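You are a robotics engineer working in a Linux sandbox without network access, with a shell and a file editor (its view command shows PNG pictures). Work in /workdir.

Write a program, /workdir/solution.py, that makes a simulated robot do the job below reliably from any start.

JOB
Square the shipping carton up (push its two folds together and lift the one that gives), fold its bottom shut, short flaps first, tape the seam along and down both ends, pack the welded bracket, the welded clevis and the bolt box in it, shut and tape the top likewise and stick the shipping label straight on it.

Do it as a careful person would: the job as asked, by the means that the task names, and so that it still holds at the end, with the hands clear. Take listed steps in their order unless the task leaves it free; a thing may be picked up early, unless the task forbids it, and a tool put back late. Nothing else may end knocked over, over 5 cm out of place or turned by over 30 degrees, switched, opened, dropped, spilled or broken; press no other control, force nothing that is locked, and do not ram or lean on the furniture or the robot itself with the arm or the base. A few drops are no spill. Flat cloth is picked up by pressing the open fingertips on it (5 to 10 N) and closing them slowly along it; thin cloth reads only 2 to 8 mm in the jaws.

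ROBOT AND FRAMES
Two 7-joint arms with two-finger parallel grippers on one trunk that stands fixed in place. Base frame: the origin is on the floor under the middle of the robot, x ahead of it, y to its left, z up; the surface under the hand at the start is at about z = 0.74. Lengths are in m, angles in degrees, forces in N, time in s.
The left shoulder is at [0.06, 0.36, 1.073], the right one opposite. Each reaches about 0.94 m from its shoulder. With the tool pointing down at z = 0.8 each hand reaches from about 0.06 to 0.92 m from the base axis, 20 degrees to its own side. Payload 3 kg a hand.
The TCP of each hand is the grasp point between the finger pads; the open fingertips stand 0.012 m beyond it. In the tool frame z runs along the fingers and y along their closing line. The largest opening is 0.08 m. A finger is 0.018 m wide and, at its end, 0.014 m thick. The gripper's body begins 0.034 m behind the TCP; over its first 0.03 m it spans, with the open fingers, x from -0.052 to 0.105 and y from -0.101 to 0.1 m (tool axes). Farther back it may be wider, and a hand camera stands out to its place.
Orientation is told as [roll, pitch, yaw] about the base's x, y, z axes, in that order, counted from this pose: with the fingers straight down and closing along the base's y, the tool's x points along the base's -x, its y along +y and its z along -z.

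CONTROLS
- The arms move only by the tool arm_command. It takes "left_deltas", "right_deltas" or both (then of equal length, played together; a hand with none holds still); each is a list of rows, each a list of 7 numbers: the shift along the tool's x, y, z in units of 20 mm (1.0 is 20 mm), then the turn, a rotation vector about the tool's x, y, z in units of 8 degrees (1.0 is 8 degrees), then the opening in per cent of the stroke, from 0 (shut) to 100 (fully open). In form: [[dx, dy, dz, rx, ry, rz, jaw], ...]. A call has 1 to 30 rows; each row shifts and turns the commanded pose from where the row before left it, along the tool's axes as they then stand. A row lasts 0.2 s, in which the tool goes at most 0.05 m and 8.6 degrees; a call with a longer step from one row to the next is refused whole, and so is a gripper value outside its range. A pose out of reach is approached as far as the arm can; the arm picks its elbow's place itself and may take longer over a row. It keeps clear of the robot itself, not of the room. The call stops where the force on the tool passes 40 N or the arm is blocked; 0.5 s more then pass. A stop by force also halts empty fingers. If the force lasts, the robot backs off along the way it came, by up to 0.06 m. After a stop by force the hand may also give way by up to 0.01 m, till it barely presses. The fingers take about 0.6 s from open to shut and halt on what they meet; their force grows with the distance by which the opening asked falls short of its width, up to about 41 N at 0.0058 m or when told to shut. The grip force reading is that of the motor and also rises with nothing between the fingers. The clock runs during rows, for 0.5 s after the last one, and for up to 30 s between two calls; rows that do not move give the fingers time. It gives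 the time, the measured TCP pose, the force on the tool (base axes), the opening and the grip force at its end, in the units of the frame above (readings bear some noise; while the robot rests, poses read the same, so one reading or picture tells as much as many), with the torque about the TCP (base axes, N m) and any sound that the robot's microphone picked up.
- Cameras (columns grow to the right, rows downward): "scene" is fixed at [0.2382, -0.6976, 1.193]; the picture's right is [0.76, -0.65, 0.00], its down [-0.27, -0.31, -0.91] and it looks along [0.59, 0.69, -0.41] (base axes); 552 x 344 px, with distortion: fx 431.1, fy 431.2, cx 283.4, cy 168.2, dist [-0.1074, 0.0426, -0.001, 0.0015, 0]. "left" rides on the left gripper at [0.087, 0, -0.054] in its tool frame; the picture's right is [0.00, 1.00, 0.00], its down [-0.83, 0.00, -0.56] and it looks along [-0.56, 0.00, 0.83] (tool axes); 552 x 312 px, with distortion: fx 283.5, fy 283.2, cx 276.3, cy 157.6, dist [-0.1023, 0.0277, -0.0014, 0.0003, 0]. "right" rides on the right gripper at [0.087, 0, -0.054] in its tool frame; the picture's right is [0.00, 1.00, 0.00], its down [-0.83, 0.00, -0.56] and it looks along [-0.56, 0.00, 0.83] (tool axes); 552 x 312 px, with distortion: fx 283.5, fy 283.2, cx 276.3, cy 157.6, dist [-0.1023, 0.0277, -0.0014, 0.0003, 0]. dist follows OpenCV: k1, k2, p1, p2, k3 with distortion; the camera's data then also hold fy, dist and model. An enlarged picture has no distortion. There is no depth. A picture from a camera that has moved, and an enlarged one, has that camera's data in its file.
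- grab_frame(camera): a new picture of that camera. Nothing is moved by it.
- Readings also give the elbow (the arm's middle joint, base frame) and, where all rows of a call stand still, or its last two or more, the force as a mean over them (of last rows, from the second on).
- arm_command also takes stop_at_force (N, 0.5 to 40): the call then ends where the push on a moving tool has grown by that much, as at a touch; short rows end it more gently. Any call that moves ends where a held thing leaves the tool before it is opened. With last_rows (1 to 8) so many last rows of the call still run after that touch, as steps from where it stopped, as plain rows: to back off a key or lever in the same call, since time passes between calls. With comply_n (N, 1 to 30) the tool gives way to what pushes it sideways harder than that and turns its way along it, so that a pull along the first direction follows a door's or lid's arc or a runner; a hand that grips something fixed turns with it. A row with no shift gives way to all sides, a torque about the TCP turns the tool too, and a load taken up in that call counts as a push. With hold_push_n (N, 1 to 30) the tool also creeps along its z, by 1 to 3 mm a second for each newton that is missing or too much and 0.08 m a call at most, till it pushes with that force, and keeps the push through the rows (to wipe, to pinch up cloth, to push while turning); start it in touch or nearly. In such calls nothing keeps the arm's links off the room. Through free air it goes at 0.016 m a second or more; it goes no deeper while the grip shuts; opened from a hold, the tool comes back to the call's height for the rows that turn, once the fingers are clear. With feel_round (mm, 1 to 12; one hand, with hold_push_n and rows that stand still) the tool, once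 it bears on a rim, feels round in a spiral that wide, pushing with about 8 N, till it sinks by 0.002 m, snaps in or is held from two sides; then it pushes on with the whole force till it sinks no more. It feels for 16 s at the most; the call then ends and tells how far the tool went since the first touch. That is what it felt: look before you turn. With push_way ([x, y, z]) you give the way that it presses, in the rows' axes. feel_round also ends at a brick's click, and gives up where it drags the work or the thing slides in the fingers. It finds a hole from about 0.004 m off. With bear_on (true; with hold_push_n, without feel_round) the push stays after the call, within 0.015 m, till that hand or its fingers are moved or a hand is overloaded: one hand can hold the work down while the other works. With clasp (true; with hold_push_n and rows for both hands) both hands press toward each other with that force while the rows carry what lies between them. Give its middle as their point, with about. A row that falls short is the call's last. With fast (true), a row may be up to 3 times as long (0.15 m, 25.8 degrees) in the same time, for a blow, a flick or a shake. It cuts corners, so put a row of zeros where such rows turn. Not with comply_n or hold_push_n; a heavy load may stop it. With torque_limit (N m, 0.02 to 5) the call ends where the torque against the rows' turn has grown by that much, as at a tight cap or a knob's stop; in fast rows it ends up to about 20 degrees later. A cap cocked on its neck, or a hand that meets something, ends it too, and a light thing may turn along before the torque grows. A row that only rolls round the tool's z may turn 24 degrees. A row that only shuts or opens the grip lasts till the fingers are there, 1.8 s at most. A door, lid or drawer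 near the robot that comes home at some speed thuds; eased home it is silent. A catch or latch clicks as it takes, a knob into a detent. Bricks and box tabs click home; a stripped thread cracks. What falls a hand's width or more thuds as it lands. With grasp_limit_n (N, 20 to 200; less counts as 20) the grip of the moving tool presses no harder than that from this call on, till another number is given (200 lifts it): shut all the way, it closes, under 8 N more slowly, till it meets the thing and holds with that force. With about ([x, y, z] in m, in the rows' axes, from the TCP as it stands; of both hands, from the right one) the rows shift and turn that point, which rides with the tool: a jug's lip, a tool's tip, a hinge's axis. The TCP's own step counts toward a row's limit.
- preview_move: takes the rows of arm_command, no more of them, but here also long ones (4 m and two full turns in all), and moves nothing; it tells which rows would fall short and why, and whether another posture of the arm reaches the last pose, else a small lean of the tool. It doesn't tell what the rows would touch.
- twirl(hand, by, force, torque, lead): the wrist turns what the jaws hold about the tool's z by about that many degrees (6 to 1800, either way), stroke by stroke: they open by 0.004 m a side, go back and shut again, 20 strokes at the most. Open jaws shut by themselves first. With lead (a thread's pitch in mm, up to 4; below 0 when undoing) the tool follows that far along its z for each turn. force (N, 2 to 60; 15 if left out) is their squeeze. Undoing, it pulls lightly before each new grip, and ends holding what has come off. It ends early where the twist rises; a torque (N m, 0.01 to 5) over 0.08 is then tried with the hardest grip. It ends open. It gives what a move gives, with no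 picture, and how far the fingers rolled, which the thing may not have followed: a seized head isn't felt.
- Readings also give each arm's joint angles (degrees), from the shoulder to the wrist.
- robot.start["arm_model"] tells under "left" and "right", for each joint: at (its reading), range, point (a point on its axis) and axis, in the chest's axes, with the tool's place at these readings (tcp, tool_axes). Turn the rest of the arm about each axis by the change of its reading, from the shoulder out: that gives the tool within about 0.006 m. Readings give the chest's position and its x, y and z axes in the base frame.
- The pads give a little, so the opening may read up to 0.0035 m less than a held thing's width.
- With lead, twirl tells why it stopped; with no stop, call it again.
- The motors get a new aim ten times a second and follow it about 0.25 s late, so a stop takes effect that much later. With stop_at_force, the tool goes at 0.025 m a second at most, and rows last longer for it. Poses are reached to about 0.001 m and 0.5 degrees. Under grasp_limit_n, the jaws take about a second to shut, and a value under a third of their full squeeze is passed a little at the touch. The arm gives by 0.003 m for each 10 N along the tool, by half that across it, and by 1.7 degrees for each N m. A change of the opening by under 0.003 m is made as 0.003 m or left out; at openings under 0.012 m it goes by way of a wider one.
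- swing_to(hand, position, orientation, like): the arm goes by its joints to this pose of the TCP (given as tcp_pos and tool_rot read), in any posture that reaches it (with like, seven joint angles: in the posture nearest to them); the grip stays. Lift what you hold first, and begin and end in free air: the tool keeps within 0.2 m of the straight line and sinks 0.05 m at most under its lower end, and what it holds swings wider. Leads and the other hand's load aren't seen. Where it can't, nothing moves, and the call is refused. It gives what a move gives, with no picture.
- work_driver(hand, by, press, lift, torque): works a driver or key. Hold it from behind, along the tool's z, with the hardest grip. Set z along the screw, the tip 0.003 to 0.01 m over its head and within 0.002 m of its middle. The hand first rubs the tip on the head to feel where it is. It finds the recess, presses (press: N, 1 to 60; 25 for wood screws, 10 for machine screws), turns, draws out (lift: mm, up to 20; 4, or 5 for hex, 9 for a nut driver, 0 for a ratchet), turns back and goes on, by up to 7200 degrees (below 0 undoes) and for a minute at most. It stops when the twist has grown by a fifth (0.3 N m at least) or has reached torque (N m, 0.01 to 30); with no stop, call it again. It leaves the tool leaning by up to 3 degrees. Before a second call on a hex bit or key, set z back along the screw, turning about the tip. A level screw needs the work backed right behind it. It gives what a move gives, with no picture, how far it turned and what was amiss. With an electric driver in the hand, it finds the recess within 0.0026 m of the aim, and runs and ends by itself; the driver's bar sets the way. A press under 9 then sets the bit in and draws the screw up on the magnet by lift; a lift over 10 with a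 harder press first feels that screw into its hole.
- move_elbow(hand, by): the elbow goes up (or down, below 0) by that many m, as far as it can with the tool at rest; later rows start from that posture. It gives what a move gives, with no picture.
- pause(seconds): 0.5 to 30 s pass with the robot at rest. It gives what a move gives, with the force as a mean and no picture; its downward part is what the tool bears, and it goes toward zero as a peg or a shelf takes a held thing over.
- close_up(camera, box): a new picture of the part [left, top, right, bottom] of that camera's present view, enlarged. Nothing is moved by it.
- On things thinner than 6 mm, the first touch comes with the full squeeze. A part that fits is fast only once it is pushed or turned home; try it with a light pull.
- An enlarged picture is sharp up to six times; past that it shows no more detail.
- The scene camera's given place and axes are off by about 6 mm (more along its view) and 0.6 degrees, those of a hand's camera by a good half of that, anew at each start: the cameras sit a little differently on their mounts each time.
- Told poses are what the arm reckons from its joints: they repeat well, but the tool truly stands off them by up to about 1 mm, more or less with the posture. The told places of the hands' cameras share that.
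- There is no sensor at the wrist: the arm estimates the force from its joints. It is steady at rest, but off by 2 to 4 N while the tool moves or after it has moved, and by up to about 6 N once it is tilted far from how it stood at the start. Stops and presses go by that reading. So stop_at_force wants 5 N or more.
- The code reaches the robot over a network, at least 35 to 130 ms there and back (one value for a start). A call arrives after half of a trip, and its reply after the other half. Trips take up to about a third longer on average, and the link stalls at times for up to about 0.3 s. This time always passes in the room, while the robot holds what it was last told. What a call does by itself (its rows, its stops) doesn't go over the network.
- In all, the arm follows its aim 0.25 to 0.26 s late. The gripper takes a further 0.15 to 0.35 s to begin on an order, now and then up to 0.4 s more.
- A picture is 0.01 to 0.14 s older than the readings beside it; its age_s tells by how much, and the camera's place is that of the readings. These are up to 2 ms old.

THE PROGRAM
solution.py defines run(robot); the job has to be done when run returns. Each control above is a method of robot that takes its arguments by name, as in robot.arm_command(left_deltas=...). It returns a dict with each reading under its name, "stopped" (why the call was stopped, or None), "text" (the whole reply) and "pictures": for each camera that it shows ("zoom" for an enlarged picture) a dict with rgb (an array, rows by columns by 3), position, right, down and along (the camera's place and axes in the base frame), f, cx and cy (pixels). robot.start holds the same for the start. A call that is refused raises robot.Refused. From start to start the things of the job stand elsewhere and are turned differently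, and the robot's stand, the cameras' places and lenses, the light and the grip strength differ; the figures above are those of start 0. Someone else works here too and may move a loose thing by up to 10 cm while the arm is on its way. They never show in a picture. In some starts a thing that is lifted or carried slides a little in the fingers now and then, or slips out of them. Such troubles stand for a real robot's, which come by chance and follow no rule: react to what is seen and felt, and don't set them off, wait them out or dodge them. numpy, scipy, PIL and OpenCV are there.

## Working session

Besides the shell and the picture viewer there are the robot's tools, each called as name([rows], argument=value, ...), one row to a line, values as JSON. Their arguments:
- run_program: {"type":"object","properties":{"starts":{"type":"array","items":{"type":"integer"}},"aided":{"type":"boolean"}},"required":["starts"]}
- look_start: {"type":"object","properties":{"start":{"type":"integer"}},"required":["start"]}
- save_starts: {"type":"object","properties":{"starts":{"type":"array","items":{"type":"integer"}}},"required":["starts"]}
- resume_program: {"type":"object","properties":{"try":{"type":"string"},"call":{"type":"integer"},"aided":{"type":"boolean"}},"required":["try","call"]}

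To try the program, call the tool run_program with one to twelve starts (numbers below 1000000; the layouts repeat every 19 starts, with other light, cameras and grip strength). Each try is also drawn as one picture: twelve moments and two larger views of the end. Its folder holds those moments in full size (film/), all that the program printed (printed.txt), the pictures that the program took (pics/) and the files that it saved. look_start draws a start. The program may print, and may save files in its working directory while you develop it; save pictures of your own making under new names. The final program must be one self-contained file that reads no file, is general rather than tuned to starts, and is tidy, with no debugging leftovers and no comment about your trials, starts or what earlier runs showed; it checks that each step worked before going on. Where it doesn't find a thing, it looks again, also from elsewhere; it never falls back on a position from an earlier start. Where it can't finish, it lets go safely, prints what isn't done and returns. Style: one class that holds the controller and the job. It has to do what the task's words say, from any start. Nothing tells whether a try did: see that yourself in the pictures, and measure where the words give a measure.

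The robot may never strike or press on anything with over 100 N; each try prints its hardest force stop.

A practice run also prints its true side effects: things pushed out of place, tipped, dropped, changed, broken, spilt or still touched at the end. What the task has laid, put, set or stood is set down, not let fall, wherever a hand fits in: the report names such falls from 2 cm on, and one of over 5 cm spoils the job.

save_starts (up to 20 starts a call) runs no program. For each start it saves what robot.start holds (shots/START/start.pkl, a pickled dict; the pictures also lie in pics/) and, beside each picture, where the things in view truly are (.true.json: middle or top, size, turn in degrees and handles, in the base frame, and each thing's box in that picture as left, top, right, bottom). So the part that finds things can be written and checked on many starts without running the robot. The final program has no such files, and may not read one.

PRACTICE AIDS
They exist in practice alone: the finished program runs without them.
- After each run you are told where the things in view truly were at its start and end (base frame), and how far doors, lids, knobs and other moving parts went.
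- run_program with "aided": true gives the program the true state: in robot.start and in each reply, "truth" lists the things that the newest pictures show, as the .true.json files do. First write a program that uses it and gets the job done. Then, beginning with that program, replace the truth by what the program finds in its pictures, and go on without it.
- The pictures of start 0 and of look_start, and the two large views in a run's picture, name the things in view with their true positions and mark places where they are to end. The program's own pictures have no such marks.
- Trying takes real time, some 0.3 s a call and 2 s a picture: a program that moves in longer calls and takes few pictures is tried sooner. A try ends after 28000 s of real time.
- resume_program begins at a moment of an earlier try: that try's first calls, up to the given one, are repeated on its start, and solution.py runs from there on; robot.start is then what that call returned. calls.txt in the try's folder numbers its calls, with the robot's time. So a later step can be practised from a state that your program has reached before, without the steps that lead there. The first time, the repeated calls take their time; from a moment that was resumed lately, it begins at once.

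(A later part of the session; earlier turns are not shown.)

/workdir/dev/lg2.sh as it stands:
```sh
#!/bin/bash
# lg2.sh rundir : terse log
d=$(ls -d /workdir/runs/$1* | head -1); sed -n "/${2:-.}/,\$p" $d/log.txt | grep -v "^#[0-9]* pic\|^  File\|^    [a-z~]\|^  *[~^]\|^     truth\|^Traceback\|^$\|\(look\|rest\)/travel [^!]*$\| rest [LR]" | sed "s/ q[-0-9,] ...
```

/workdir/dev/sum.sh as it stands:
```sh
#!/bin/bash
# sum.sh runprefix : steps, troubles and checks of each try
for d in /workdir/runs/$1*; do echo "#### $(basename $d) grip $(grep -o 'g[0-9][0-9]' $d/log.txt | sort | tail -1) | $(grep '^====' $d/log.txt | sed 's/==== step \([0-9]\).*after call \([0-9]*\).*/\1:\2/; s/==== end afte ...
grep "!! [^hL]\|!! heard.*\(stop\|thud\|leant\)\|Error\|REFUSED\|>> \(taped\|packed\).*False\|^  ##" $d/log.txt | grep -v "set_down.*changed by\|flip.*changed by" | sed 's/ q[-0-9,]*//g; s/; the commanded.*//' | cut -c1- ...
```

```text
truly, at the start (base frame, m): shipping carton middle [0.675, -0.211, 0.742], turned -101.0 degrees; welded bracket middle [0.672, 0.165, 0.759], turned -119.0 degrees; shipping carton inside top [0.631, -0.203, 0.818], turned -101.0 degrees; welded clevis middle [0.675, -0.002, 0.759], turned 35.0 degrees; bolt box middle [0.816, 0.178, 0.756], turned 114.0 degrees; shipping label middle [0.83, -0.02, 0.815], turned -109.0 degrees; shipping carton back bottom flap middle [0.558, -0.341, 0.751], turned to 0.0 degrees (shut 90.0, open 0.0); shipping carton front bottom flap middle [0.587, -0.194, 0.742], turned to 0.0 degrees (shut 90.0, open 0.0); shipping carton left bottom flap middle [0.598, -0.16, 0.748], turned to 0.0 degrees (shut 90.0, open 0.0); shipping carton back wall middle [0.646, -0.358, 0.751], turned to 178.0 degrees (shut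 90.0, open 0.0); shipping carton left wall middle [0.681, -0.177, 0.748], turned to 2.0 degrees (shut 90.0, open 0.0); shipping carton back top flap middle [0.733, -0.376, 0.751], turned to 0.0 degrees (shut 90.0, open 0.0); shipping carton front top flap middle [0.762, -0.229, 0.742], turned to 0.0 degrees (shut 90.0, open 0.0); shipping carton left top flap middle [0.765, -0.193, 0.748], turned to 0.0 degrees (shut 90.0, open 0.0); label feeder middle [0.854, -0.028, 0.777], turned -109.0 degrees
truly, at the end (base frame, m): shipping carton middle [0.769, -0.46, 0.792], turned -143.0 degrees; welded bracket middle [0.738, -0.347, 0.766], turned -142.0 degrees; shipping carton inside top [0.723, -0.399, 0.748], turned -143.0 degrees; welded clevis middle [0.775, -0.399, 0.767], turned 37.0 degrees; bolt box middle [0.637, -0.265, 0.756], turned -11.0 degrees; shipping label middle [0.83, -0.02, 0.815], turned -109.0 degrees; shipping carton right top flap middle [0.631, -0.469, 0.877], turned to -0.0 degrees (shut 90.0, open 0.0); shipping carton back top flap middle [0.648, -0.312, 0.848], turned to -82.0 degrees (shut 90.0, open 0.0); shipping carton right wall middle [0.631, -0.469, 0.792], turned to 87.5 degrees (shut 90.0, open 0.0); shipping carton front top flap middle [0.792, -0.489, 0.854], turned to -74.2 degrees (shut 90.0, open 0.0); shipping carton back wall middle [0.671, -0.342, 0.792], turned to 92.5 degrees (shut 90.0, open 0.0); shipping carton left top flap middle [0.809, -0.333, 0.877], turned to 0.0 degrees (shut 90.0, open 0.0); label feeder middle [0.854, -0.028, 0.777], turned -109.0 degrees; shipping carton right bottom flap middle [0.661, -0.444, 0.745], turned to 89.7 degrees (shut 90.0, open 0.0); shipping carton back bottom flap middle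 [0.694, -0.372, 0.742], turned to 90.0 degrees (shut 90.0, open 0.0); shipping carton front bottom flap middle [0.746, -0.429, 0.742], turned to 89.9 degrees (shut 90.0, open 0.0)
truly, parts that move: shipping carton back bottom flap turns from 90 (shut) to 0 (open) degrees: 0 at the start, -1.5 to 90.3 on the way, 90 at the end; shipping carton front bottom flap turns from 90 (shut) to 0 (open) degrees: 0 at the start, -1.5 to 90.3 on the way, 89.9 at the end; shipping carton left bottom flap turns from 90 (shut) to 0 (open) degrees: 0 at the start, 0 to 114.1 on the way, 89.7 at the end; shipping carton back wall turns from 90 (shut) to 0 (open) degrees: 178 at the start, 45 to 178 on the way, 92.5 at the end; shipping carton left wall turns from 90 (shut) to 0 (open) degrees: 2 at the start, 2 to 135 on the way, 87.5 at the end; shipping carton back top flap turns from 90 (shut) to 0 (open) degrees: 0 at the start, -147.8 to 6.8 on the way, -82 at the end; shipping carton front top flap turns from 90 (shut) to 0 (open) degrees: 0 at the start, -143.6 to 5.1 on the way, -74.2 at the end; shipping carton left top flap turns from 90 (shut) to 0 (open) degrees: 0 at the start, 0 to 0 on the way, 0 at the end
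RuntimeError: the upright carton can't be made out

start 216: the program ran to its end; ended at 583 s after 280 calls; force stops 0; side effects: none; picture: runs/092_start216/film.png
truly, at the start (base frame, m): shipping carton middle [0.695, -0.197, 0.742], turned -79.0 degrees; welded bracket middle [0.691, 0.17, 0.759], turned 160.0 degrees; shipping carton inside top [0.652, -0.205, 0.818], turned -79.0 degrees; welded clevis middle [0.806, 0.173, 0.759], turned -112.0 degrees; bolt box middle [0.676, 0.048, 0.756], turned 170.0 degrees; shipping label middle [0.764, 0.011, 0.815], turned -89.0 degrees; shipping carton back bottom flap middle [0.637, -0.361, 0.751], turned to 0.0 degrees (shut 90.0, open 0.0); shipping carton right bottom flap middle [0.647, -0.394, 0.744], turned to -0.0 degrees (shut 90.0, open 0.0); shipping carton front bottom flap middle [0.608, -0.214, 0.742], turned to 0.0 degrees (shut 90.0, open 0.0); shipping carton left bottom flap middle [0.605, -0.178, 0.748], turned to 0.0 degrees (shut 90.0, open 0.0); shipping carton back wall middle [0.724, -0.344, 0.751], turned to 178.0 degrees (shut 90.0, open 0.0); shipping carton left wall middle [0.689, -0.162, 0.748], turned to 2.0 degrees (shut 90.0, open 0.0); shipping carton back top flap middle [0.811, -0.327, 0.751], turned to 0.0 degrees (shut 90.0, open 0.0); red tape gun middle [0.756, -0.524, 0.769], turned 15.0 degrees; shipping carton front top flap middle [0.783, -0.18, 0.742], turned to 0.0 degrees (shut 90.0, open 0.0); shipping carton left top flap middle [0.772, -0.146, 0.748], turned to 0.0 degrees (shut 90.0, open 0.0)
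truly, at the end (base frame, m): shipping carton middle [0.761, -0.446, 0.792], turned -146.0 degrees; welded bracket middle [0.74, -0.334, 0.766], turned -147.0 degrees; shipping carton inside top [0.719, -0.382, 0.748], turned -146.0 degrees; welded clevis middle [0.772, -0.385, 0.766], turned 33.0 degrees; bolt box middle [0.608, -0.244, 0.756], turned 172.0 degrees; shipping label middle [0.764, 0.011, 0.815], turned -89.0 degrees; shipping carton right top flap middle [0.623, -0.446, 0.877], turned to -0.0 degrees (shut 90.0, open 0.0); shipping carton back top flap middle [0.65, -0.29, 0.847], turned to -83.8 degrees (shut 90.0, open 0.0); shipping carton right wall middle [0.623, -0.446, 0.792], turned to 87.4 degrees (shut 90.0, open 0.0); shipping carton front top flap middle [0.781, -0.477, 0.854], turned to -73.3 degrees (shut 90.0, open 0.0); label feeder middle [0.79, 0.012, 0.777], turned -89.0 degrees; shipping carton back wall middle [0.671, -0.322, 0.792], turned to 92.6 degrees (shut 90.0, open 0.0); shipping carton left top flap middle [0.807, -0.323, 0.877], turned to 3.7 degrees (shut 90.0, open 0.0); shipping carton right bottom flap middle [0.654, -0.423, 0.745], turned to 89.7 degrees (shut 90.0, open 0.0); shipping carton back bottom flap middle [0.692, -0.353, 0.742], turned to 90.0 degrees (shut 90.0, open 0.0); shipping carton front bottom flap middle [0.74, -0.414, 0.742], turned to 90.0 degrees (shut 90.0, open 0.0)
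truly, parts that move: shipping carton back bottom flap turns from 90 (shut) to 0 (open) degrees: 0 at the start, -1.5 to 90.3 on the way, 90 at the end; shipping carton right bottom flap turns from 90 (shut) to 0 (open) degrees: -0 at the start, -0 to 119.2 on the way, 89.7 at the end; shipping carton front bottom flap turns from 90 (shut) to 0 (open) degrees: 0 at the start, -2.5 to 90.3 on the way, 90 at the end; shipping carton left bottom flap turns from 90 (shut) to 0 (open) degrees: 0 at the start, 0 to 115.4 on the way, 89.7 at the end; shipping carton back wall turns from 90 (shut) to 0 (open) degrees: 178 at the start, 45 to 178 on the way, 92.6 at the end; shipping carton left wall turns from 90 (shut) to 0 (open) degrees: 2 at the start, 2 to 135 on the way, 87.4 at the end; shipping carton back top flap turns from 90 (shut) to 0 (open) degrees: 0 at the start, -152.7 to 2.5 on the way, -83.8 at the end; shipping carton front top flap turns from 90 (shut) to 0 (open) degrees: 0 at the start, -141.9 to 2.5 on the way, -73.3 at the end
RuntimeError: the upright carton can't be made out

start 217: the program ran to its end; ended at 568 s after 292 calls; force stops 0; side effects: welded clevis was let fall 2 cm into its place; picture: runs/092_start217/film.png
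truly, at the start (base frame, m): shipping carton middle [0.722, -0.087, 0.742], turned -84.0 degrees; welded bracket middle [0.773, 0.327, 0.759], turned 53.0 degrees; shipping carton inside top [0.678, -0.092, 0.818], turned -84.0 degrees; welded clevis middle [0.59, 0.06, 0.759], turned 172.0 degrees; bolt box middle [0.649, 0.181, 0.756], turned -57.0 degrees; shipping label middle [0.803, 0.145, 0.815], turned -124.0 degrees; shipping carton front bottom flap middle [0.634, -0.097, 0.742], turned to 0.0 degrees (shut 90.0, open 0.0); shipping carton left bottom flap middle [0.634, -0.062, 0.748], turned to 0.0 degrees (shut 90.0, open 0.0); shipping carton back bottom flap middle [0.65, -0.246, 0.751], turned to 0.0 degrees (shut 90.0, open 0.0); shipping carton right bottom flap middle [0.658, -0.28, 0.744], turned to -0.0 degrees (shut 90.0, open 0.0); shipping carton left wall middle [0.719, -0.053, 0.748], turned to 2.0 degrees (shut 90.0, open 0.0); shipping carton back wall middle [0.738, -0.237, 0.751], turned to 178.0 degrees (shut 90.0, open 0.0); shipping carton right wall middle [0.742, -0.272, 0.744], turned to 2.0 degrees (shut 90.0, open 0.0); shipping carton left top flap middle [0.803, -0.043, 0.748], turned to 0.0 degrees (shut 90.0, open 0.0); shipping carton front top flap middle [0.811, -0.078, 0.742], turned to 0.0 degrees (shut 90.0, open 0.0); shipping carton back top flap middle [0.827, -0.227, 0.751], turned to 0.0 degrees (shut 90.0, open 0.0)
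truly, at the end (base frame, m): shipping carton middle [0.763, -0.376, 0.792], turned -144.0 degrees; welded bracket middle [0.734, -0.262, 0.766], turned 36.0 degrees; shipping carton inside top [0.718, -0.314, 0.748], turned -144.0 degrees; welded clevis middle [0.77, -0.315, 0.766], turned -144.0 degrees; bolt box middle [0.587, -0.168, 0.775], turned 157.0 degrees; shipping label middle [0.803, 0.145, 0.815], turned -124.0 degrees; shipping carton right top flap middle [0.625, -0.382, 0.877], turned to -0.0 degrees (shut 90.0, open 0.0); shipping carton back top flap middle [0.645, -0.225, 0.847], turned to -84.1 degrees (shut 90.0, open 0.0); shipping carton right wall middle [0.625, -0.382, 0.792], turned to 87.4 degrees (shut 90.0, open 0.0); shipping carton front top flap middle [0.785, -0.406, 0.854], turned to -73.6 degrees (shut 90.0, open 0.0); shipping carton back wall middle [0.667, -0.256, 0.792], turned to 92.6 degrees (shut 90.0, open 0.0); shipping carton left top flap middle [0.805, -0.25, 0.877], turned to 0.0 degrees (shut 90.0, open 0.0); label feeder middle [0.825, 0.131, 0.777], turned -124.0 degrees; shipping carton right bottom flap middle [0.655, -0.358, 0.745], turned to 89.7 degrees (shut 90.0, open 0.0); shipping carton back bottom flap middle [0.69, -0.287, 0.742], turned to 90.0 degrees (shut 90.0, open 0.0); shipping carton front bottom flap middle [0.741, -0.345, 0.742], turned to 90.0 degrees (shut 90.0, open 0.0)
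truly, parts that move: shipping carton front bottom flap turns from 90 (shut) to 0 (open) degrees: 0 at the start, -1.3 to 90.3 on the way, 90 at the end; shipping carton left bottom flap turns from 90 (shut) to 0 (open) degrees: 0 at the start, 0 to 115 on the way, 89.7 at the end; shipping carton back bottom flap turns from 90 (shut) to 0 (open) degrees: 0 at the start, -1.2 to 90.3 on the way, 90 at the end; shipping carton right bottom flap turns from 90 (shut) to 0 (open) degrees: -0 at the start, -0 to 118.9 on the way, 89.7 at the end; shipping carton left wall turns from 90 (shut) to 0 (open) degrees: 2 at the start, 2 to 135 on the way, 87.4 at the end; shipping carton back wall turns from 90 (shut) to 0 (open) degrees: 178 at the start, 45 to 178 on the way, 92.6 at the end; shipping carton right wall turns from 90 (shut) to 0 (open) degrees: 2 at the start, 2 to 135 on the way, 87.4 at the end; shipping carton left top flap turns from 90 (shut) to 0 (open) degrees: 0 at the start, 0 to 0 on the way, 0 at the end
RuntimeError: the upright carton can't be made out

start 218: the program ran to its end; ended at 682 s after 353 calls; force stops 0; side effects: none; picture: runs/092_start218/film.png
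truly, at the start (base frame, m): shipping carton middle [0.73, -0.225, 0.742], turned -90.0 degrees; welded bracket middle [0.693, -0.057, 0.759], turned -128.0 degrees; shipping carton inside top [0.685, -0.225, 0.818], turned -90.0 degrees; welded clevis middle [0.646, 0.134, 0.759], turned -104.0 degrees; bolt box middle [0.768, 0.122, 0.756], turned 112.0 degrees; shipping label middle [0.82, -0.01, 0.815], turned -90.0 degrees; shipping carton left bottom flap middle [0.645, -0.19, 0.748], turned to 0.0 degrees (shut 90.0, open 0.0); shipping carton front bottom flap middle [0.641, -0.225, 0.742], turned to 0.0 degrees (shut 90.0, open 0.0); shipping carton back bottom flap middle [0.641, -0.375, 0.751], turned to 0.0 degrees (shut 90.0, open 0.0); shipping carton right bottom flap middle [0.645, -0.41, 0.744], turned to -0.0 degrees (shut 90.0, open 0.0); shipping carton left wall middle [0.73, -0.19, 0.748], turned to 2.0 degrees (shut 90.0, open 0.0); shipping carton back wall middle [0.73, -0.375, 0.751], turned to 178.0 degrees (shut 90.0, open 0.0); label feeder middle [0.846, -0.01, 0.777], turned -90.0 degrees; shipping carton right wall middle [0.73, -0.41, 0.744], turned to 2.0 degrees (shut 90.0, open 0.0); shipping carton left top flap middle [0.815, -0.19, 0.748], turned to 0.0 degrees (shut 90.0, open 0.0); shipping carton front top flap middle [0.819, -0.225, 0.742], turned to 0.0 degrees (shut 90.0, open 0.0)
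truly, at the end (base frame, m): shipping carton middle [0.766, -0.461, 0.792], turned -145.0 degrees; welded bracket middle [0.738, -0.348, 0.766], turned -145.0 degrees; shipping carton inside top [0.722, -0.398, 0.748], turned -145.0 degrees; welded clevis middle [0.773, -0.401, 0.766], turned -146.0 degrees; bolt box middle [0.608, -0.263, 0.756], turned -6.0 degrees; shipping label middle [0.82, -0.01, 0.815], turned -90.0 degrees; shipping carton right top flap middle [0.627, -0.464, 0.877], turned to -0.0 degrees (shut 90.0, open 0.0); shipping carton back top flap middle [0.651, -0.308, 0.845], turned to -86.4 degrees (shut 90.0, open 0.0); shipping carton right wall middle [0.627, -0.464, 0.792], turned to 87.5 degrees (shut 90.0, open 0.0); shipping carton front top flap middle [0.786, -0.492, 0.854], turned to -73.9 degrees (shut 90.0, open 0.0); shipping carton back wall middle [0.673, -0.339, 0.792], turned to 92.5 degrees (shut 90.0, open 0.0); label feeder middle [0.846, -0.01, 0.777], turned -90.0 degrees; shipping carton left top flap middle [0.811, -0.336, 0.877], turned to 0.0 degrees (shut 90.0, open 0.0); shipping carton right bottom flap middle [0.658, -0.441, 0.745], turned to 89.7 degrees (shut 90.0, open 0.0); shipping carton back bottom flap middle [0.694, -0.37, 0.742], turned to 90.0 degrees (shut 90.0, open 0.0); shipping carton front bottom flap middle [0.744, -0.43, 0.742], turned to 90.0 degrees (shut 90.0, open 0.0)
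truly, parts that move: shipping carton left bottom flap turns from 90 (shut) to 0 (open) degrees: 0 at the start, 0 to 117 on the way, 89.7 at the end; shipping carton front bottom flap turns from 90 (shut) to 0 (open) degrees: 0 at the start, -0.9 to 90.3 on the way, 90 at the end; shipping carton back bottom flap turns from 90 (shut) to 0 (open) degrees: 0 at the start, -0.8 to 90.3 on the way, 90 at the end; shipping carton right bottom flap turns from 90 (shut) to 0 (open) degrees: -0 at the start, -0 to 120 on the way, 89.7 at the end; shipping carton left wall turns from 90 (shut) to 0 (open) degrees: 2 at the start, 2 to 135 on the way, 87.5 at the end; shipping carton back wall turns from 90 (shut) to 0 (open) degrees: 178 at the start, 45 to 178 on the way, 92.5 at the end; shipping carton right wall turns from 90 (shut) to 0 (open) degrees: 2 at the start, 2 to 135 on the way, 87.5 at the end; shipping carton left top flap turns from 90 (shut) to 0 (open) degrees: 0 at the start, 0 to 0 on the way, 0 at the end
RuntimeError: the upright carton can't be made out

start 219: the program ran to its end; ended at 583 s after 300 calls; force stops 0; side effects: bolt box was let fall 2 cm into its place; picture: runs/092_start219/film.png
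truly, at the start (base frame, m): shipping carton middle [0.767, -0.164, 0.742], turned -101.0 degrees; welded bracket middle [0.672, 0.054, 0.759], turned 148.0 degrees; shipping carton inside top [0.723, -0.156, 0.818], turned -101.0 degrees; welded clevis middle [0.577, 0.12, 0.759], turned -111.0 degrees; bolt box middle [0.811, 0.175, 0.756], turned 39.0 degrees; shipping label middle [0.82, 0.04, 0.815], turned -90.0 degrees; shipping carton back bottom flap middle [0.651, -0.294, 0.751], turned to 0.0 degrees (shut 90.0, open 0.0); shipping carton right bottom flap middle [0.648, -0.33, 0.744], turned to -0.0 degrees (shut 90.0, open 0.0); shipping carton front bottom flap middle [0.68, -0.147, 0.742], turned to 0.0 degrees (shut 90.0, open 0.0); shipping carton left bottom flap middle [0.69, -0.114, 0.748], turned to 0.0 degrees (shut 90.0, open 0.0); shipping carton back wall middle [0.738, -0.311, 0.751], turned to 178.0 degrees (shut 90.0, open 0.0); shipping carton right wall middle [0.731, -0.346, 0.744], turned to 2.0 degrees (shut 90.0, open 0.0); shipping carton left wall middle [0.774, -0.13, 0.748], turned to 2.0 degrees (shut 90.0, open 0.0); shipping carton back top flap middle [0.825, -0.328, 0.751], turned to 0.0 degrees (shut 90.0, open 0.0); shipping carton front top flap middle [0.854, -0.181, 0.742], turned to 0.0 degrees (shut 90.0, open 0.0); label feeder middle [0.846, 0.04, 0.777], turned -90.0 degrees
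truly, at the end (base frame, m): shipping carton middle [0.764, -0.447, 0.792], turned -146.0 degrees; welded bracket middle [0.739, -0.333, 0.766], turned -147.0 degrees; shipping carton inside top [0.721, -0.383, 0.748], turned -146.0 degrees; welded clevis middle [0.773, -0.387, 0.766], turned -147.0 degrees; bolt box middle [0.614, -0.243, 0.756], turned 171.0 degrees; shipping label middle [0.82, 0.04, 0.815], turned -90.0 degrees; shipping carton right top flap middle [0.626, -0.448, 0.877], turned to -0.0 degrees (shut 90.0, open 0.0); shipping carton back top flap middle [0.652, -0.292, 0.847], turned to -83.5 degrees (shut 90.0, open 0.0); shipping carton right wall middle [0.626, -0.447, 0.792], turned to 87.4 degrees (shut 90.0, open 0.0); shipping carton front top flap middle [0.784, -0.478, 0.854], turned to -73.7 degrees (shut 90.0, open 0.0); shipping carton back wall middle [0.673, -0.323, 0.792], turned to 92.6 degrees (shut 90.0, open 0.0); shipping carton left top flap middle [0.811, -0.323, 0.877], turned to 0.0 degrees (shut 90.0, open 0.0); label feeder middle [0.846, 0.04, 0.777], turned -90.0 degrees; shipping carton right bottom flap middle [0.656, -0.425, 0.745], turned to 89.7 degrees (shut 90.0, open 0.0); shipping carton back bottom flap middle [0.694, -0.355, 0.742], turned to 90.0 degrees (shut 90.0, open 0.0); shipping carton front bottom flap middle [0.743, -0.416, 0.742], turned to 90.0 degrees (shut 90.0, open 0.0)
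truly, parts that move: shipping carton back bottom flap turns from 90 (shut) to 0 (open) degrees: 0 at the start, -0.9 to 90.3 on the way, 90 at the end; shipping carton right bottom flap turns from 90 (shut) to 0 (open) degrees: -0 at the start, -0 to 118 on the way, 89.7 at the end; shipping carton front bottom flap turns from 90 (shut) to 0 (open) degrees: 0 at the start, -1.1 to 90.3 on the way, 90 at the end; shipping carton left bottom flap turns from 90 (shut) to 0 (open) degrees: 0 at the start, 0 to 116.1 on the way, 89.7 at the end; shipping carton back wall turns from 90 (shut) to 0 (open) degrees: 178 at the start, 45 to 178 on the way, 92.6 at the end; shipping carton right wall turns from 90 (shut) to 0 (open) degrees: 2 at the start, 2 to 135 on the way, 87.4 at the end; shipping carton left wall turns from 90 (shut) to 0 (open) degrees: 2 at the start, 2 to 135 on the way, 87.4 at the end; shipping carton back top flap turns from 90 (shut) to 0 (open) degrees: 0 at the start, -150.1 to 6.6 on the way, -83.5 at the end
RuntimeError: the upright carton can't be made out

start 220: the program ran to its end; ended at 794 s after 403 calls; force stops 0; side effects: none; picture: runs/092_start220/film.png
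truly, at the start (base frame, m): shipping carton middle [0.738, -0.197, 0.742], turned -110.0 degrees; welded bracket middle [0.693, 0.002, 0.759], turned -113.0 degrees; shipping carton inside top [0.697, -0.182, 0.818], turned -110.0 degrees; welded clevis middle [0.763, 0.276, 0.759], turned 50.0 degrees; bolt box middle [0.689, 0.154, 0.756], turned -27.0 degrees; shipping label middle [0.851, 0.047, 0.815], turned -93.0 degrees; shipping carton back bottom flap middle [0.604, -0.308, 0.751], turned to 0.0 degrees (shut 90.0, open 0.0); shipping carton right bottom flap middle [0.595, -0.342, 0.744], turned to -0.0 degrees (shut 90.0, open 0.0); shipping carton back wall middle [0.687, -0.338, 0.751], turned to 178.0 degrees (shut 90.0, open 0.0); shipping carton front bottom flap middle [0.655, -0.167, 0.742], turned to 0.0 degrees (shut 90.0, open 0.0); shipping carton back top flap middle [0.77, -0.369, 0.751], turned to 0.0 degrees (shut 90.0, open 0.0); shipping carton left bottom flap middle [0.671, -0.135, 0.748], turned to 0.0 degrees (shut 90.0, open 0.0); shipping carton left wall middle [0.75, -0.164, 0.748], turned to 2.0 degrees (shut 90.0, open 0.0); red tape gun middle [0.749, -0.575, 0.769], turned 12.0 degrees; shipping carton front top flap middle [0.822, -0.228, 0.742], turned to 0.0 degrees (shut 90.0, open 0.0)
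truly, at the end (base frame, m): shipping carton middle [0.764, -0.459, 0.793], turned -144.0 degrees; welded bracket middle [0.733, -0.348, 0.766], turned -144.0 degrees; shipping carton inside top [0.718, -0.398, 0.748], turned -144.0 degrees; welded clevis middle [0.769, -0.401, 0.767], turned 36.0 degrees; bolt box middle [0.617, -0.255, 0.756], turned 171.0 degrees; shipping label middle [0.851, 0.047, 0.815], turned -93.0 degrees; shipping carton right top flap middle [0.626, -0.466, 0.877], turned to -0.0 degrees (shut 90.0, open 0.0); shipping carton back top flap middle [0.646, -0.309, 0.851], turned to -77.2 degrees (shut 90.0, open 0.0); shipping carton right wall middle [0.625, -0.465, 0.792], turned to 87.5 degrees (shut 90.0, open 0.0); shipping carton front top flap middle [0.785, -0.489, 0.854], turned to -73.1 degrees (shut 90.0, open 0.0); shipping carton back wall middle [0.668, -0.339, 0.792], turned to 92.5 degrees (shut 90.0, open 0.0); shipping carton left top flap middle [0.806, -0.333, 0.877], turned to 0.0 degrees (shut 90.0, open 0.0); shipping carton right bottom flap middle [0.655, -0.442, 0.746], turned to 89.7 degrees (shut 90.0, open 0.0); label feeder middle [0.877, 0.046, 0.777], turned -93.0 degrees; shipping carton back bottom flap middle [0.69, -0.37, 0.742], turned to 89.9 degrees (shut 90.0, open 0.0); shipping carton front bottom flap middle [0.741, -0.429, 0.742], turned to 89.9 degrees (shut 90.0, open 0.0)
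truly, parts that move: shipping carton back bottom flap turns from 90 (shut) to 0 (open) degrees: 0 at the start, -1.4 to 90.3 on the way, 89.9 at the end; shipping carton right bottom flap turns from 90 (shut) to 0 (open) degrees: -0 at the start, -0 to 118.5 on the way, 89.7 at the end; shipping carton back wall turns from 90 (shut) to 0 (open) degrees: 178 at the start, 45 to 178 on the way, 92.5 at the end; shipping carton front bottom flap turns from 90 (shut) to 0 (open) degrees: 0 at the start, -1.3 to 90.3 on the way, 89.9 at the end; shipping carton back top flap turns from 90 (shut) to 0 (open) degrees: 0 at the start, -143.2 to 6.7 on the way, -77.2 at the end; shipping carton left bottom flap turns from 90 (shut) to 0 (open) degrees: 0 at the start, 0 to 117.8 on the way, 89.7 at the end; shipping carton left wall turns from 90 (shut) to 0 (open) degrees: 2 at the start, 2 to 135 on the way, 87.5 at the end; shipping carton front top flap turns from 90 (shut) to 0 (open) degrees: 0 at the start, -141.9 to 6.5 on the way, -73.1 at the end
RuntimeError: the upright carton can't be made out

start 221: the program ran to its end; ended at 562 s after 280 calls; force stops 0; side effects: none; picture: runs/092_start221/film.png
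truly, at the start (base frame, m): shipping carton middle [0.78, -0.225, 0.742], turned -90.0 degrees; welded bracket middle [0.704, -0.079, 0.759], turned -180.0 degrees; shipping carton inside top [0.735, -0.225, 0.818], turned -90.0 degrees; welded clevis middle [0.716, 0.167, 0.759], turned 44.0 degrees; bolt box middle [0.774, 0.029, 0.756], turned -138.0 degrees; shipping label middle [0.87, -0.01, 0.815], turned -90.0 degrees; shipping carton back bottom flap middle [0.691, -0.375, 0.751], turned to 0.0 degrees (shut 90.0, open 0.0); shipping carton right bottom flap middle [0.695, -0.41, 0.744], turned to -0.0 degrees (shut 90.0, open 0.0); shipping carton front bottom flap middle [0.691, -0.225, 0.742], turned to 0.0 degrees (shut 90.0, open 0.0); shipping carton back wall middle [0.78, -0.375, 0.751], turned to 178.0 degrees (shut 90.0, open 0.0); shipping carton right wall middle [0.78, -0.41, 0.744], turned to 2.0 degrees (shut 90.0, open 0.0); shipping carton left bottom flap middle [0.695, -0.19, 0.748], turned to 0.0 degrees (shut 90.0, open 0.0); shipping carton left wall middle [0.78, -0.19, 0.748], turned to 2.0 degrees (shut 90.0, open 0.0); shipping carton back top flap middle [0.869, -0.375, 0.751], turned to 0.0 degrees (shut 90.0, open 0.0); shipping carton right top flap middle [0.865, -0.41, 0.744], turned to -0.0 degrees (shut 90.0, open 0.0); red tape gun middle [0.794, -0.606, 0.769], turned 10.0 degrees
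truly, at the end (base frame, m): shipping carton middle [0.77, -0.459, 0.792], turned -145.0 degrees; welded bracket middle [0.744, -0.344, 0.766], turned -145.0 degrees; shipping carton inside top [0.726, -0.396, 0.748], turned -145.0 degrees; welded clevis middle [0.778, -0.398, 0.766], turned 34.0 degrees; bolt box middle [0.612, -0.262, 0.756], turned -12.0 degrees; shipping label middle [0.87, -0.01, 0.815], turned -90.0 degrees; shipping carton right top flap middle [0.632, -0.462, 0.877], turned to -0.0 degrees (shut 90.0, open 0.0); shipping carton back top flap middle [0.654, -0.306, 0.846], turned to -85.7 degrees (shut 90.0, open 0.0); shipping carton right wall middle [0.632, -0.462, 0.792], turned to 87.4 degrees (shut 90.0, open 0.0); shipping carton front top flap middle [0.791, -0.489, 0.854], turned to -73.8 degrees (shut 90.0, open 0.0); shipping carton back wall middle [0.676, -0.337, 0.792], turned to 92.6 degrees (shut 90.0, open 0.0); shipping carton left top flap middle [0.814, -0.333, 0.877], turned to 0.0 degrees (shut 90.0, open 0.0); shipping carton right bottom flap middle [0.662, -0.439, 0.745], turned to 89.7 degrees (shut 90.0, open 0.0); label feeder middle [0.896, -0.01, 0.777], turned -90.0 degrees; shipping carton back bottom flap middle [0.698, -0.368, 0.742], turned to 90.0 degrees (shut 90.0, open 0.0); shipping carton front bottom flap middle [0.748, -0.428, 0.742], turned to 90.0 degrees (shut 90.0, open 0.0)
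truly, parts that move: shipping carton back bottom flap turns from 90 (shut) to 0 (open) degrees: 0 at the start, -1.5 to 90.3 on the way, 90 at the end; shipping carton right bottom flap turns from 90 (shut) to 0 (open) degrees: -0 at the start, -0 to 118.6 on the way, 89.7 at the end; shipping carton front bottom flap turns from 90 (shut) to 0 (open) degrees: 0 at the start, -1.5 to 90.2 on the way, 90 at the end; shipping carton back wall turns from 90 (shut) to 0 (open) degrees: 178 at the start, 45 to 178 on the way, 92.6 at the end; shipping carton right wall turns from 90 (shut) to 0 (open) degrees: 2 at the start, 2 to 135 on the way, 87.4 at the end; shipping carton left bottom flap turns from 90 (shut) to 0 (open) degrees: 0 at the start, 0 to 112.8 on the way, 89.7 at the end; shipping carton left wall turns from 90 (shut) to 0 (open) degrees: 2 at the start, 2 to 135 on the way, 87.4 at the end; shipping carton back top flap turns from 90 (shut) to 0 (open) degrees: 0 at the start, -153.3 to 6 on the way, -85.7 at the end
RuntimeError: the upright carton can't be made out

start 222: the program ran to its end; ended at 742 s after 438 calls; force stops 0; side effects: dp bracket on the floor; dp bracket was dropped, not set down; picture: runs/092_start222/film.png
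truly, at the start (base frame, m): shipping carton middle [0.713, -0.201, 0.742], turned -62.0 degrees; welded bracket middle [0.622, 0.031, 0.759], turned -163.0 degrees; shipping carton inside top [0.673, -0.222, 0.818], turned -62.0 degrees; welded clevis middle [0.607, 0.264, 0.759], turned 123.0 degrees; bolt box middle [0.594, 0.161, 0.756], turned 81.0 degrees; shipping label middle [0.778, 0.054, 0.815], turned -60.0 degrees; shipping carton front bottom flap middle [0.634, -0.243, 0.742], turned to 0.0 degrees (shut 90.0, open 0.0); shipping carton back bottom flap middle [0.705, -0.375, 0.751], turned to 0.0 degrees (shut 90.0, open 0.0); shipping carton left bottom flap middle [0.621, -0.21, 0.748], turned to 0.0 degrees (shut 90.0, open 0.0); shipping carton right bottom flap middle [0.725, -0.404, 0.744], turned to -0.0 degrees (shut 90.0, open 0.0); shipping carton back wall middle [0.784, -0.333, 0.751], turned to 178.0 degrees (shut 90.0, open 0.0); shipping carton left wall middle [0.696, -0.17, 0.748], turned to 2.0 degrees (shut 90.0, open 0.0); red tape gun middle [0.749, -0.529, 0.769], turned 6.0 degrees; shipping carton left top flap middle [0.771, -0.13, 0.748], turned to 0.0 degrees (shut 90.0, open 0.0); shipping carton front top flap middle [0.791, -0.159, 0.742], turned to 0.0 degrees (shut 90.0, open 0.0); shipping carton back top flap middle [0.862, -0.291, 0.751], turned to 0.0 degrees (shut 90.0, open 0.0)
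truly, at the end (base frame, m): shipping carton middle [0.662, -0.315, 0.792], turned 171.0 degrees; shipping carton inside top [0.674, -0.239, 0.748], turned 171.0 degrees; welded clevis middle [0.607, 0.264, 0.759], turned 123.0 degrees; bolt box middle [0.594, 0.161, 0.756], turned 81.0 degrees; shipping label middle [0.778, 0.054, 0.815], turned -60.0 degrees; shipping carton left top flap middle [0.782, -0.256, 0.877], turned to 0.0 degrees (shut 90.0, open 0.0); shipping carton right top flap middle [0.561, -0.221, 0.877], turned to -0.0 degrees (shut 90.0, open 0.0); shipping carton front top flap middle [0.657, -0.351, 0.854], turned to -73.9 degrees (shut 90.0, open 0.0); shipping carton back top flap middle [0.686, -0.126, 0.854], turned to -73.2 degrees (shut 90.0, open 0.0); shipping carton back wall middle [0.68, -0.162, 0.792], turned to 92.5 degrees (shut 90.0, open 0.0); shipping carton left wall middle [0.782, -0.256, 0.792], turned to 87.4 degrees (shut 90.0, open 0.0); shipping carton right wall middle [0.561, -0.221, 0.792], turned to 87.4 degrees (shut 90.0, open 0.0); shipping carton front bottom flap middle [0.668, -0.277, 0.742], turned to 90.1 degrees (shut 90.0, open 0.0); shipping carton back bottom flap middle [0.674, -0.2, 0.742], turned to 90.0 degrees (shut 90.0, open 0.0); shipping carton left bottom flap middle [0.744, -0.251, 0.745], turned to 89.7 degrees (shut 90.0, open 0.0); shipping carton right bottom flap middle [0.599, -0.225, 0.745], turned to 89.7 degrees (shut 90.0, open 0.0)
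truly, parts that move: shipping carton front bottom flap turns from 90 (shut) to 0 (open) degrees: 0 at the start, -1.1 to 90.3 on the way, 90.1 at the end; shipping carton back bottom flap turns from 90 (shut) to 0 (open) degrees: 0 at the start, -0.9 to 90.3 on the way, 90 at the end; shipping carton left bottom flap turns from 90 (shut) to 0 (open) degrees: 0 at the start, 0 to 114.4 on the way, 89.7 at the end; shipping carton right bottom flap turns from 90 (shut) to 0 (open) degrees: -0 at the start, -0 to 119 on the way, 89.7 at the end; shipping carton back wall turns from 90 (shut) to 0 (open) degrees: 178 at the start, 45 to 178 on the way, 92.5 at the end; shipping carton left wall turns from 90 (shut) to 0 (open) degrees: 2 at the start, 2 to 135 on the way, 87.4 at the end; shipping carton left top flap turns from 90 (shut) to 0 (open) degrees: 0 at the start, 0 to 0 on the way, 0 at the end; shipping carton front top flap turns from 90 (shut) to 0 (open) degrees: 0 at the start, -143.1 to 6 on the way, -73.9 at the end
RuntimeError: the bracket can't be made out

start 223: the program ran to its end; ended at 586 s after 301 calls; force stops 0; side effects: none; picture: runs/092_start223/film.png
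truly, at the start (base frame, m): shipping carton middle [0.73, -0.175, 0.742], turned -90.0 degrees; welded bracket middle [0.719, 0.241, 0.759], turned 88.0 degrees; shipping carton inside top [0.685, -0.175, 0.818], turned -90.0 degrees; welded clevis middle [0.661, 0.15, 0.759], turned 22.0 degrees; bolt box middle [0.608, 0.006, 0.756], turned 144.0 degrees; shipping label middle [0.82, 0.04, 0.815], turned -90.0 degrees; shipping carton back bottom flap middle [0.641, -0.325, 0.751], turned to 0.0 degrees (shut 90.0, open 0.0); shipping carton right bottom flap middle [0.645, -0.36, 0.744], turned to -0.0 degrees (shut 90.0, open 0.0); shipping carton front bottom flap middle [0.641, -0.175, 0.742], turned to 0.0 degrees (shut 90.0, open 0.0); shipping carton left bottom flap middle [0.645, -0.14, 0.748], turned to 0.0 degrees (shut 90.0, open 0.0); shipping carton back wall middle [0.73, -0.325, 0.751], turned to 178.0 degrees (shut 90.0, open 0.0); shipping carton right wall middle [0.73, -0.36, 0.744], turned to 2.0 degrees (shut 90.0, open 0.0); shipping carton left wall middle [0.73, -0.14, 0.748], turned to 2.0 degrees (shut 90.0, open 0.0); label feeder middle [0.846, 0.04, 0.777], turned -90.0 degrees; shipping carton back top flap middle [0.819, -0.325, 0.751], turned to 0.0 degrees (shut 90.0, open 0.0); shipping carton front top flap middle [0.819, -0.175, 0.742], turned to 0.0 degrees (shut 90.0, open 0.0)
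truly, at the end (base frame, m): shipping carton middle [0.757, -0.447, 0.792], turned -146.0 degrees; welded bracket middle [0.732, -0.333, 0.766], turned 34.0 degrees; shipping carton inside top [0.714, -0.383, 0.748], turned -146.0 degrees; welded clevis middle [0.766, -0.385, 0.766], turned 34.0 degrees; bolt box middle [0.586, -0.233, 0.775], turned 152.0 degrees; shipping label middle [0.82, 0.04, 0.815], turned -90.0 degrees; shipping carton right top flap middle [0.619, -0.448, 0.877], turned to -0.0 degrees (shut 90.0, open 0.0); shipping carton back top flap middle [0.643, -0.292, 0.848], turned to -82.5 degrees (shut 90.0, open 0.0); shipping carton right wall middle [0.618, -0.448, 0.792], turned to 87.4 degrees (shut 90.0, open 0.0); shipping carton front top flap middle [0.777, -0.477, 0.854], turned to -73.0 degrees (shut 90.0, open 0.0); shipping carton back wall middle [0.665, -0.323, 0.792], turned to 92.6 degrees (shut 90.0, open 0.0); shipping carton left top flap middle [0.803, -0.322, 0.877], turned to 0.0 degrees (shut 90.0, open 0.0); label feeder middle [0.846, 0.04, 0.777], turned -90.0 degrees; shipping carton right bottom flap middle [0.649, -0.425, 0.745], turned to 89.7 degrees (shut 90.0, open 0.0); shipping carton back bottom flap middle [0.686, -0.355, 0.742], turned to 90.0 degrees (shut 90.0, open 0.0); shipping carton front bottom flap middle [0.735, -0.415, 0.742], turned to 90.0 degrees (shut 90.0, open 0.0)
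truly, parts that move: shipping carton back bottom flap turns from 90 (shut) to 0 (open) degrees: 0 at the start, -1.5 to 90.3 on the way, 90 at the end; shipping carton right bottom flap turns from 90 (shut) to 0 (open) degrees: -0 at the start, -0 to 119.1 on the way, 89.7 at the end; shipping carton front bottom flap turns from 90 (shut) to 0 (open) degrees: 0 at the start, -1.6 to 90.3 on the way, 90 at the end; shipping carton left bottom flap turns from 90 (shut) to 0 (open) degrees: 0 at the start, 0 to 113.6 on the way, 89.7 at the end; shipping carton back wall turns from 90 (shut) to 0 (open) degrees: 178 at the start, 45 to 178 on the way, 92.6 at the end; shipping carton right wall turns from 90 (shut) to 0 (open) degrees: 2 at the start, 2 to 135 on the way, 87.4 at the end; shipping carton left wall turns from 90 (shut) to 0 (open) degrees: 2 at the start, 2 to 135 on the way, 87.4 at the end; shipping carton back top flap turns from 90 (shut) to 0 (open) degrees: 0 at the start, -151 to 7.1 on the way, -82.5 at the end
RuntimeError: the upright carton can't be made out
```

```bash
cd /workdir; N=8 dev/sum.sh 092 | cut -c1-200; W=200 dev/lg2.sh 092_start209 "==== step 5" | tail -22
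```

```text
#### 092_start209 grip g40 | 0:0 1:6 2:92 3:127 4:183 5:205 6:290 
    raise RuntimeError("the upright carton can't be made out")
RuntimeError: the upright carton can't be made out
#### 092_start210 grip g23 | 0:0 1:12 2:79 3:114 4:171 5:193 6:286 
    raise RuntimeError("the upright carton can't be made out")
RuntimeError: the upright carton can't be made out
#### 092_start214 grip g26 | 0:0 1:6 2:87 3:122 4:227 5:249 6:320 
#132 247 tape_once/take_gun R 723,-740,801 F3,2,-3 w0.0g19 !! stopped in row 2 (right hand): the held thing left the tool
    raise RuntimeError(self.state["stopped"] or "a pose is out of reach")
RuntimeError: stopped in row 2 (right hand): the held thing left the tool
  >> taped () False
#200 384 tape_once/draw_tape R 393,-220,1035 F1,0,-5 w22.0g25 !! right hand out of reach, approached as far as the arm can: row 28 (row 28: joint 4 at its end (1 is at the shoulder); short by 0.007 m 
    raise RuntimeError("the upright carton can't be made out")
RuntimeError: the upright carton can't be made out
#### 092_start215 grip g22 | 0:0 1:6 2:73 3:107 4:234 5:256 6:365 
  >> taped () False
#283 568 put_in/travel R 573,91,881 F-1,-0,1 w0.0g17 !! stopped in row 3 (right hand): the held thing left the tool
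    raise RuntimeError(self.state["stopped"] or "a pose is out of reach")
RuntimeError: stopped in row 3 (right hand): the held thing left the tool
  >> packed ('bracket',) False
    raise RuntimeError("the upright carton can't be made out")
RuntimeError: the upright carton can't be made out
#### 092_start216 grip g27 | 0:0 1:6 2:73 3:108 4:164 5:186 6:271 
    raise RuntimeError("the upright carton can't be made out")
RuntimeError: the upright carton can't be made out
#### 092_start217 grip g33 | 0:0 1:6 2:86 3:121 4:176 5:198 6:283 
    raise RuntimeError("the upright carton can't be made out")
RuntimeError: the upright carton can't be made out
#### 092_start218 grip g29 | 0:0 1:6 2:79 3:113 4:167 5:189 6:344 
#234 459 put_in/travel R 647,134,908 F1,-1,1 w0.0g22 !! stopped in row 4 (right hand): the held thing left the tool
    raise RuntimeError(self.state["stopped"] or "a pose is out of reach")
RuntimeError: stopped in row 4 (right hand): the held thing left the tool
  >> packed ('clevis',) False
#258 500 put_in/travel R 646,133,890 F-0,-0,-0 w0.0g22 !! stopped in row 3 (right hand): the held thing left the tool
    raise RuntimeError(self.state["stopped"] or "a pose is out of reach")
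RuntimeError: stopped in row 3 (right hand): the held thing left the tool
  >> packed ('clevis',) False
#### 092_start219 grip g22 | 0:0 1:6 2:96 3:130 4:185 5:207 6:291 
    raise RuntimeError("the upright carton can't be made out")
RuntimeError: the upright carton can't be made out
#### 092_start220 grip g35 | 0:0 1:6 2:79 3:115 4:301 5:323 6:394 
#126 239 tape_once/draw_tape R 714,-545,884 F0,-3,-4 w0.0g18 !! stopped in row 6 (right hand): the held thing left the tool
    raise RuntimeError(self.state["stopped"] or "a pose is out of reach")
RuntimeError: stopped in row 6 (right hand): the held thing left the tool
  >> taped () False
#152 291 mend/drag_gun R 758,-528,806 F0,0,-4 w39.9 !! stopped in row 2 (right hand): the force on the tool changed by as much as was asked
#186 351 tape_once/draw_tape R 705,-469,968 F-2,-3,-4 w0.0g23 !! stopped in row 14 (right hand): the held thing left the tool
    raise RuntimeError(self.state["stopped"] or "a pose is out of reach")
RuntimeError: stopped in row 14 (right hand): the held thing left the tool
#### 092_start221 grip g34 | 0:0 1:6 2:92 3:126 4:180 5:202 6:271 
    raise RuntimeError("the upright carton can't be made out")
RuntimeError: the upright carton can't be made out
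#### 092_start222 grip g24 | 0:0 1:6 2:121 3:155 4:207 5:229 
#17 32 set_down/grip L 574,468,767 F-0,0,-2 w31.8 !! heard: thud
    raise RuntimeError(f"the {name} can't be made out")
RuntimeError: the bracket can't be made out
  >> packed ('bracket',) False
    raise RuntimeError(f"the {name} can't be made out")
RuntimeError: the bracket can't be made out
  >> packed ('bracket',) False
    raise RuntimeError(f"the {name} can't be made out")
#### 092_start223 grip g30 | 0:0 1:6 2:96 3:131 4:186 5:208 6:292 
#13 24 relay/pick L 609,6,792 F0,-1,-1 w34.8 !! stopped in row 3 (left hand): the held thing left the tool
    raise RuntimeError(self.state["stopped"] or "a pose is out of reach")
RuntimeError: stopped in row 3 (left hand): the held thing left the tool
    raise RuntimeError("the upright carton can't be made out")
RuntimeError: the upright carton can't be made out
#264 509 put_in/pick R 574,178,814 F1,0,-4 w27.6g39
#265 513 put_in/travel R 724,-6,928 F0,2,-1 w27.6g38
#266 516 repeat/put_in R 715,-220,810 F-0,1,4 w27.6g39
#267 517 put_in/grip R 715,-220,810 F1,2,1 w37.8
#268 519 repeat/put_in R 715,-220,976 F0,1,-1 w37.8
 >> packed ('clevis',) True
 >> find_standing ((0, -75),) [ 0.676 -0.1829 -8.5293 92.5011] [ 0.0753 -74.7705 0.2256 -74.994 ] match 0.89
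#275 532 find/rest R 500,-500,1070 F0,1,1 w37.8
 >> spot bolt box [ 0.5743 0.2894 19.8928] match 1.00 truth ([0.573, 0.29, 0.756], -160.0, 0)
#279 544 pick/travel R 551,282,891 F0,1,0 w80.1
 >> spot bolt box [ 0.5714 0.2882 20.2807] match 1.00 truth ([0.573, 0.29, 0.756], -160.0, 0)
#281 545 put_in/pick R 548,280,840 F1,1,1 w71.1
#282 548 put_in/pick R 548,281,781 F0,2,-0 w71.1
#283 550 pick/grip R 548,281,781 F0,1,-1 w44.4g39
#284 551 put_in/pick R 548,280,810 F1,2,-2 w44.4g39
#285 557 put_in/travel R 680,-1,930 F1,2,-0 w44.4g39
#286 559 repeat/put_in R 630,-174,809 F-1,4,2 w44.4g39
#287 560 put_in/grip R 631,-175,810 F-2,3,2 w54.0
#288 562 repeat/put_in R 630,-175,979 F2,2,-2 w54.3
 >> packed ('bolt box',) True
==== step 6 fold the top shut after call 290 {'carton': [0.676, -0.183, -8.529, 92.501], 'gun': [0.744, -0.456, 9.713], 'feeder': [0.821, 0.14, 0.131]} 0.53 0.4999999999999999
RuntimeError: the upright carton can't be made out
```

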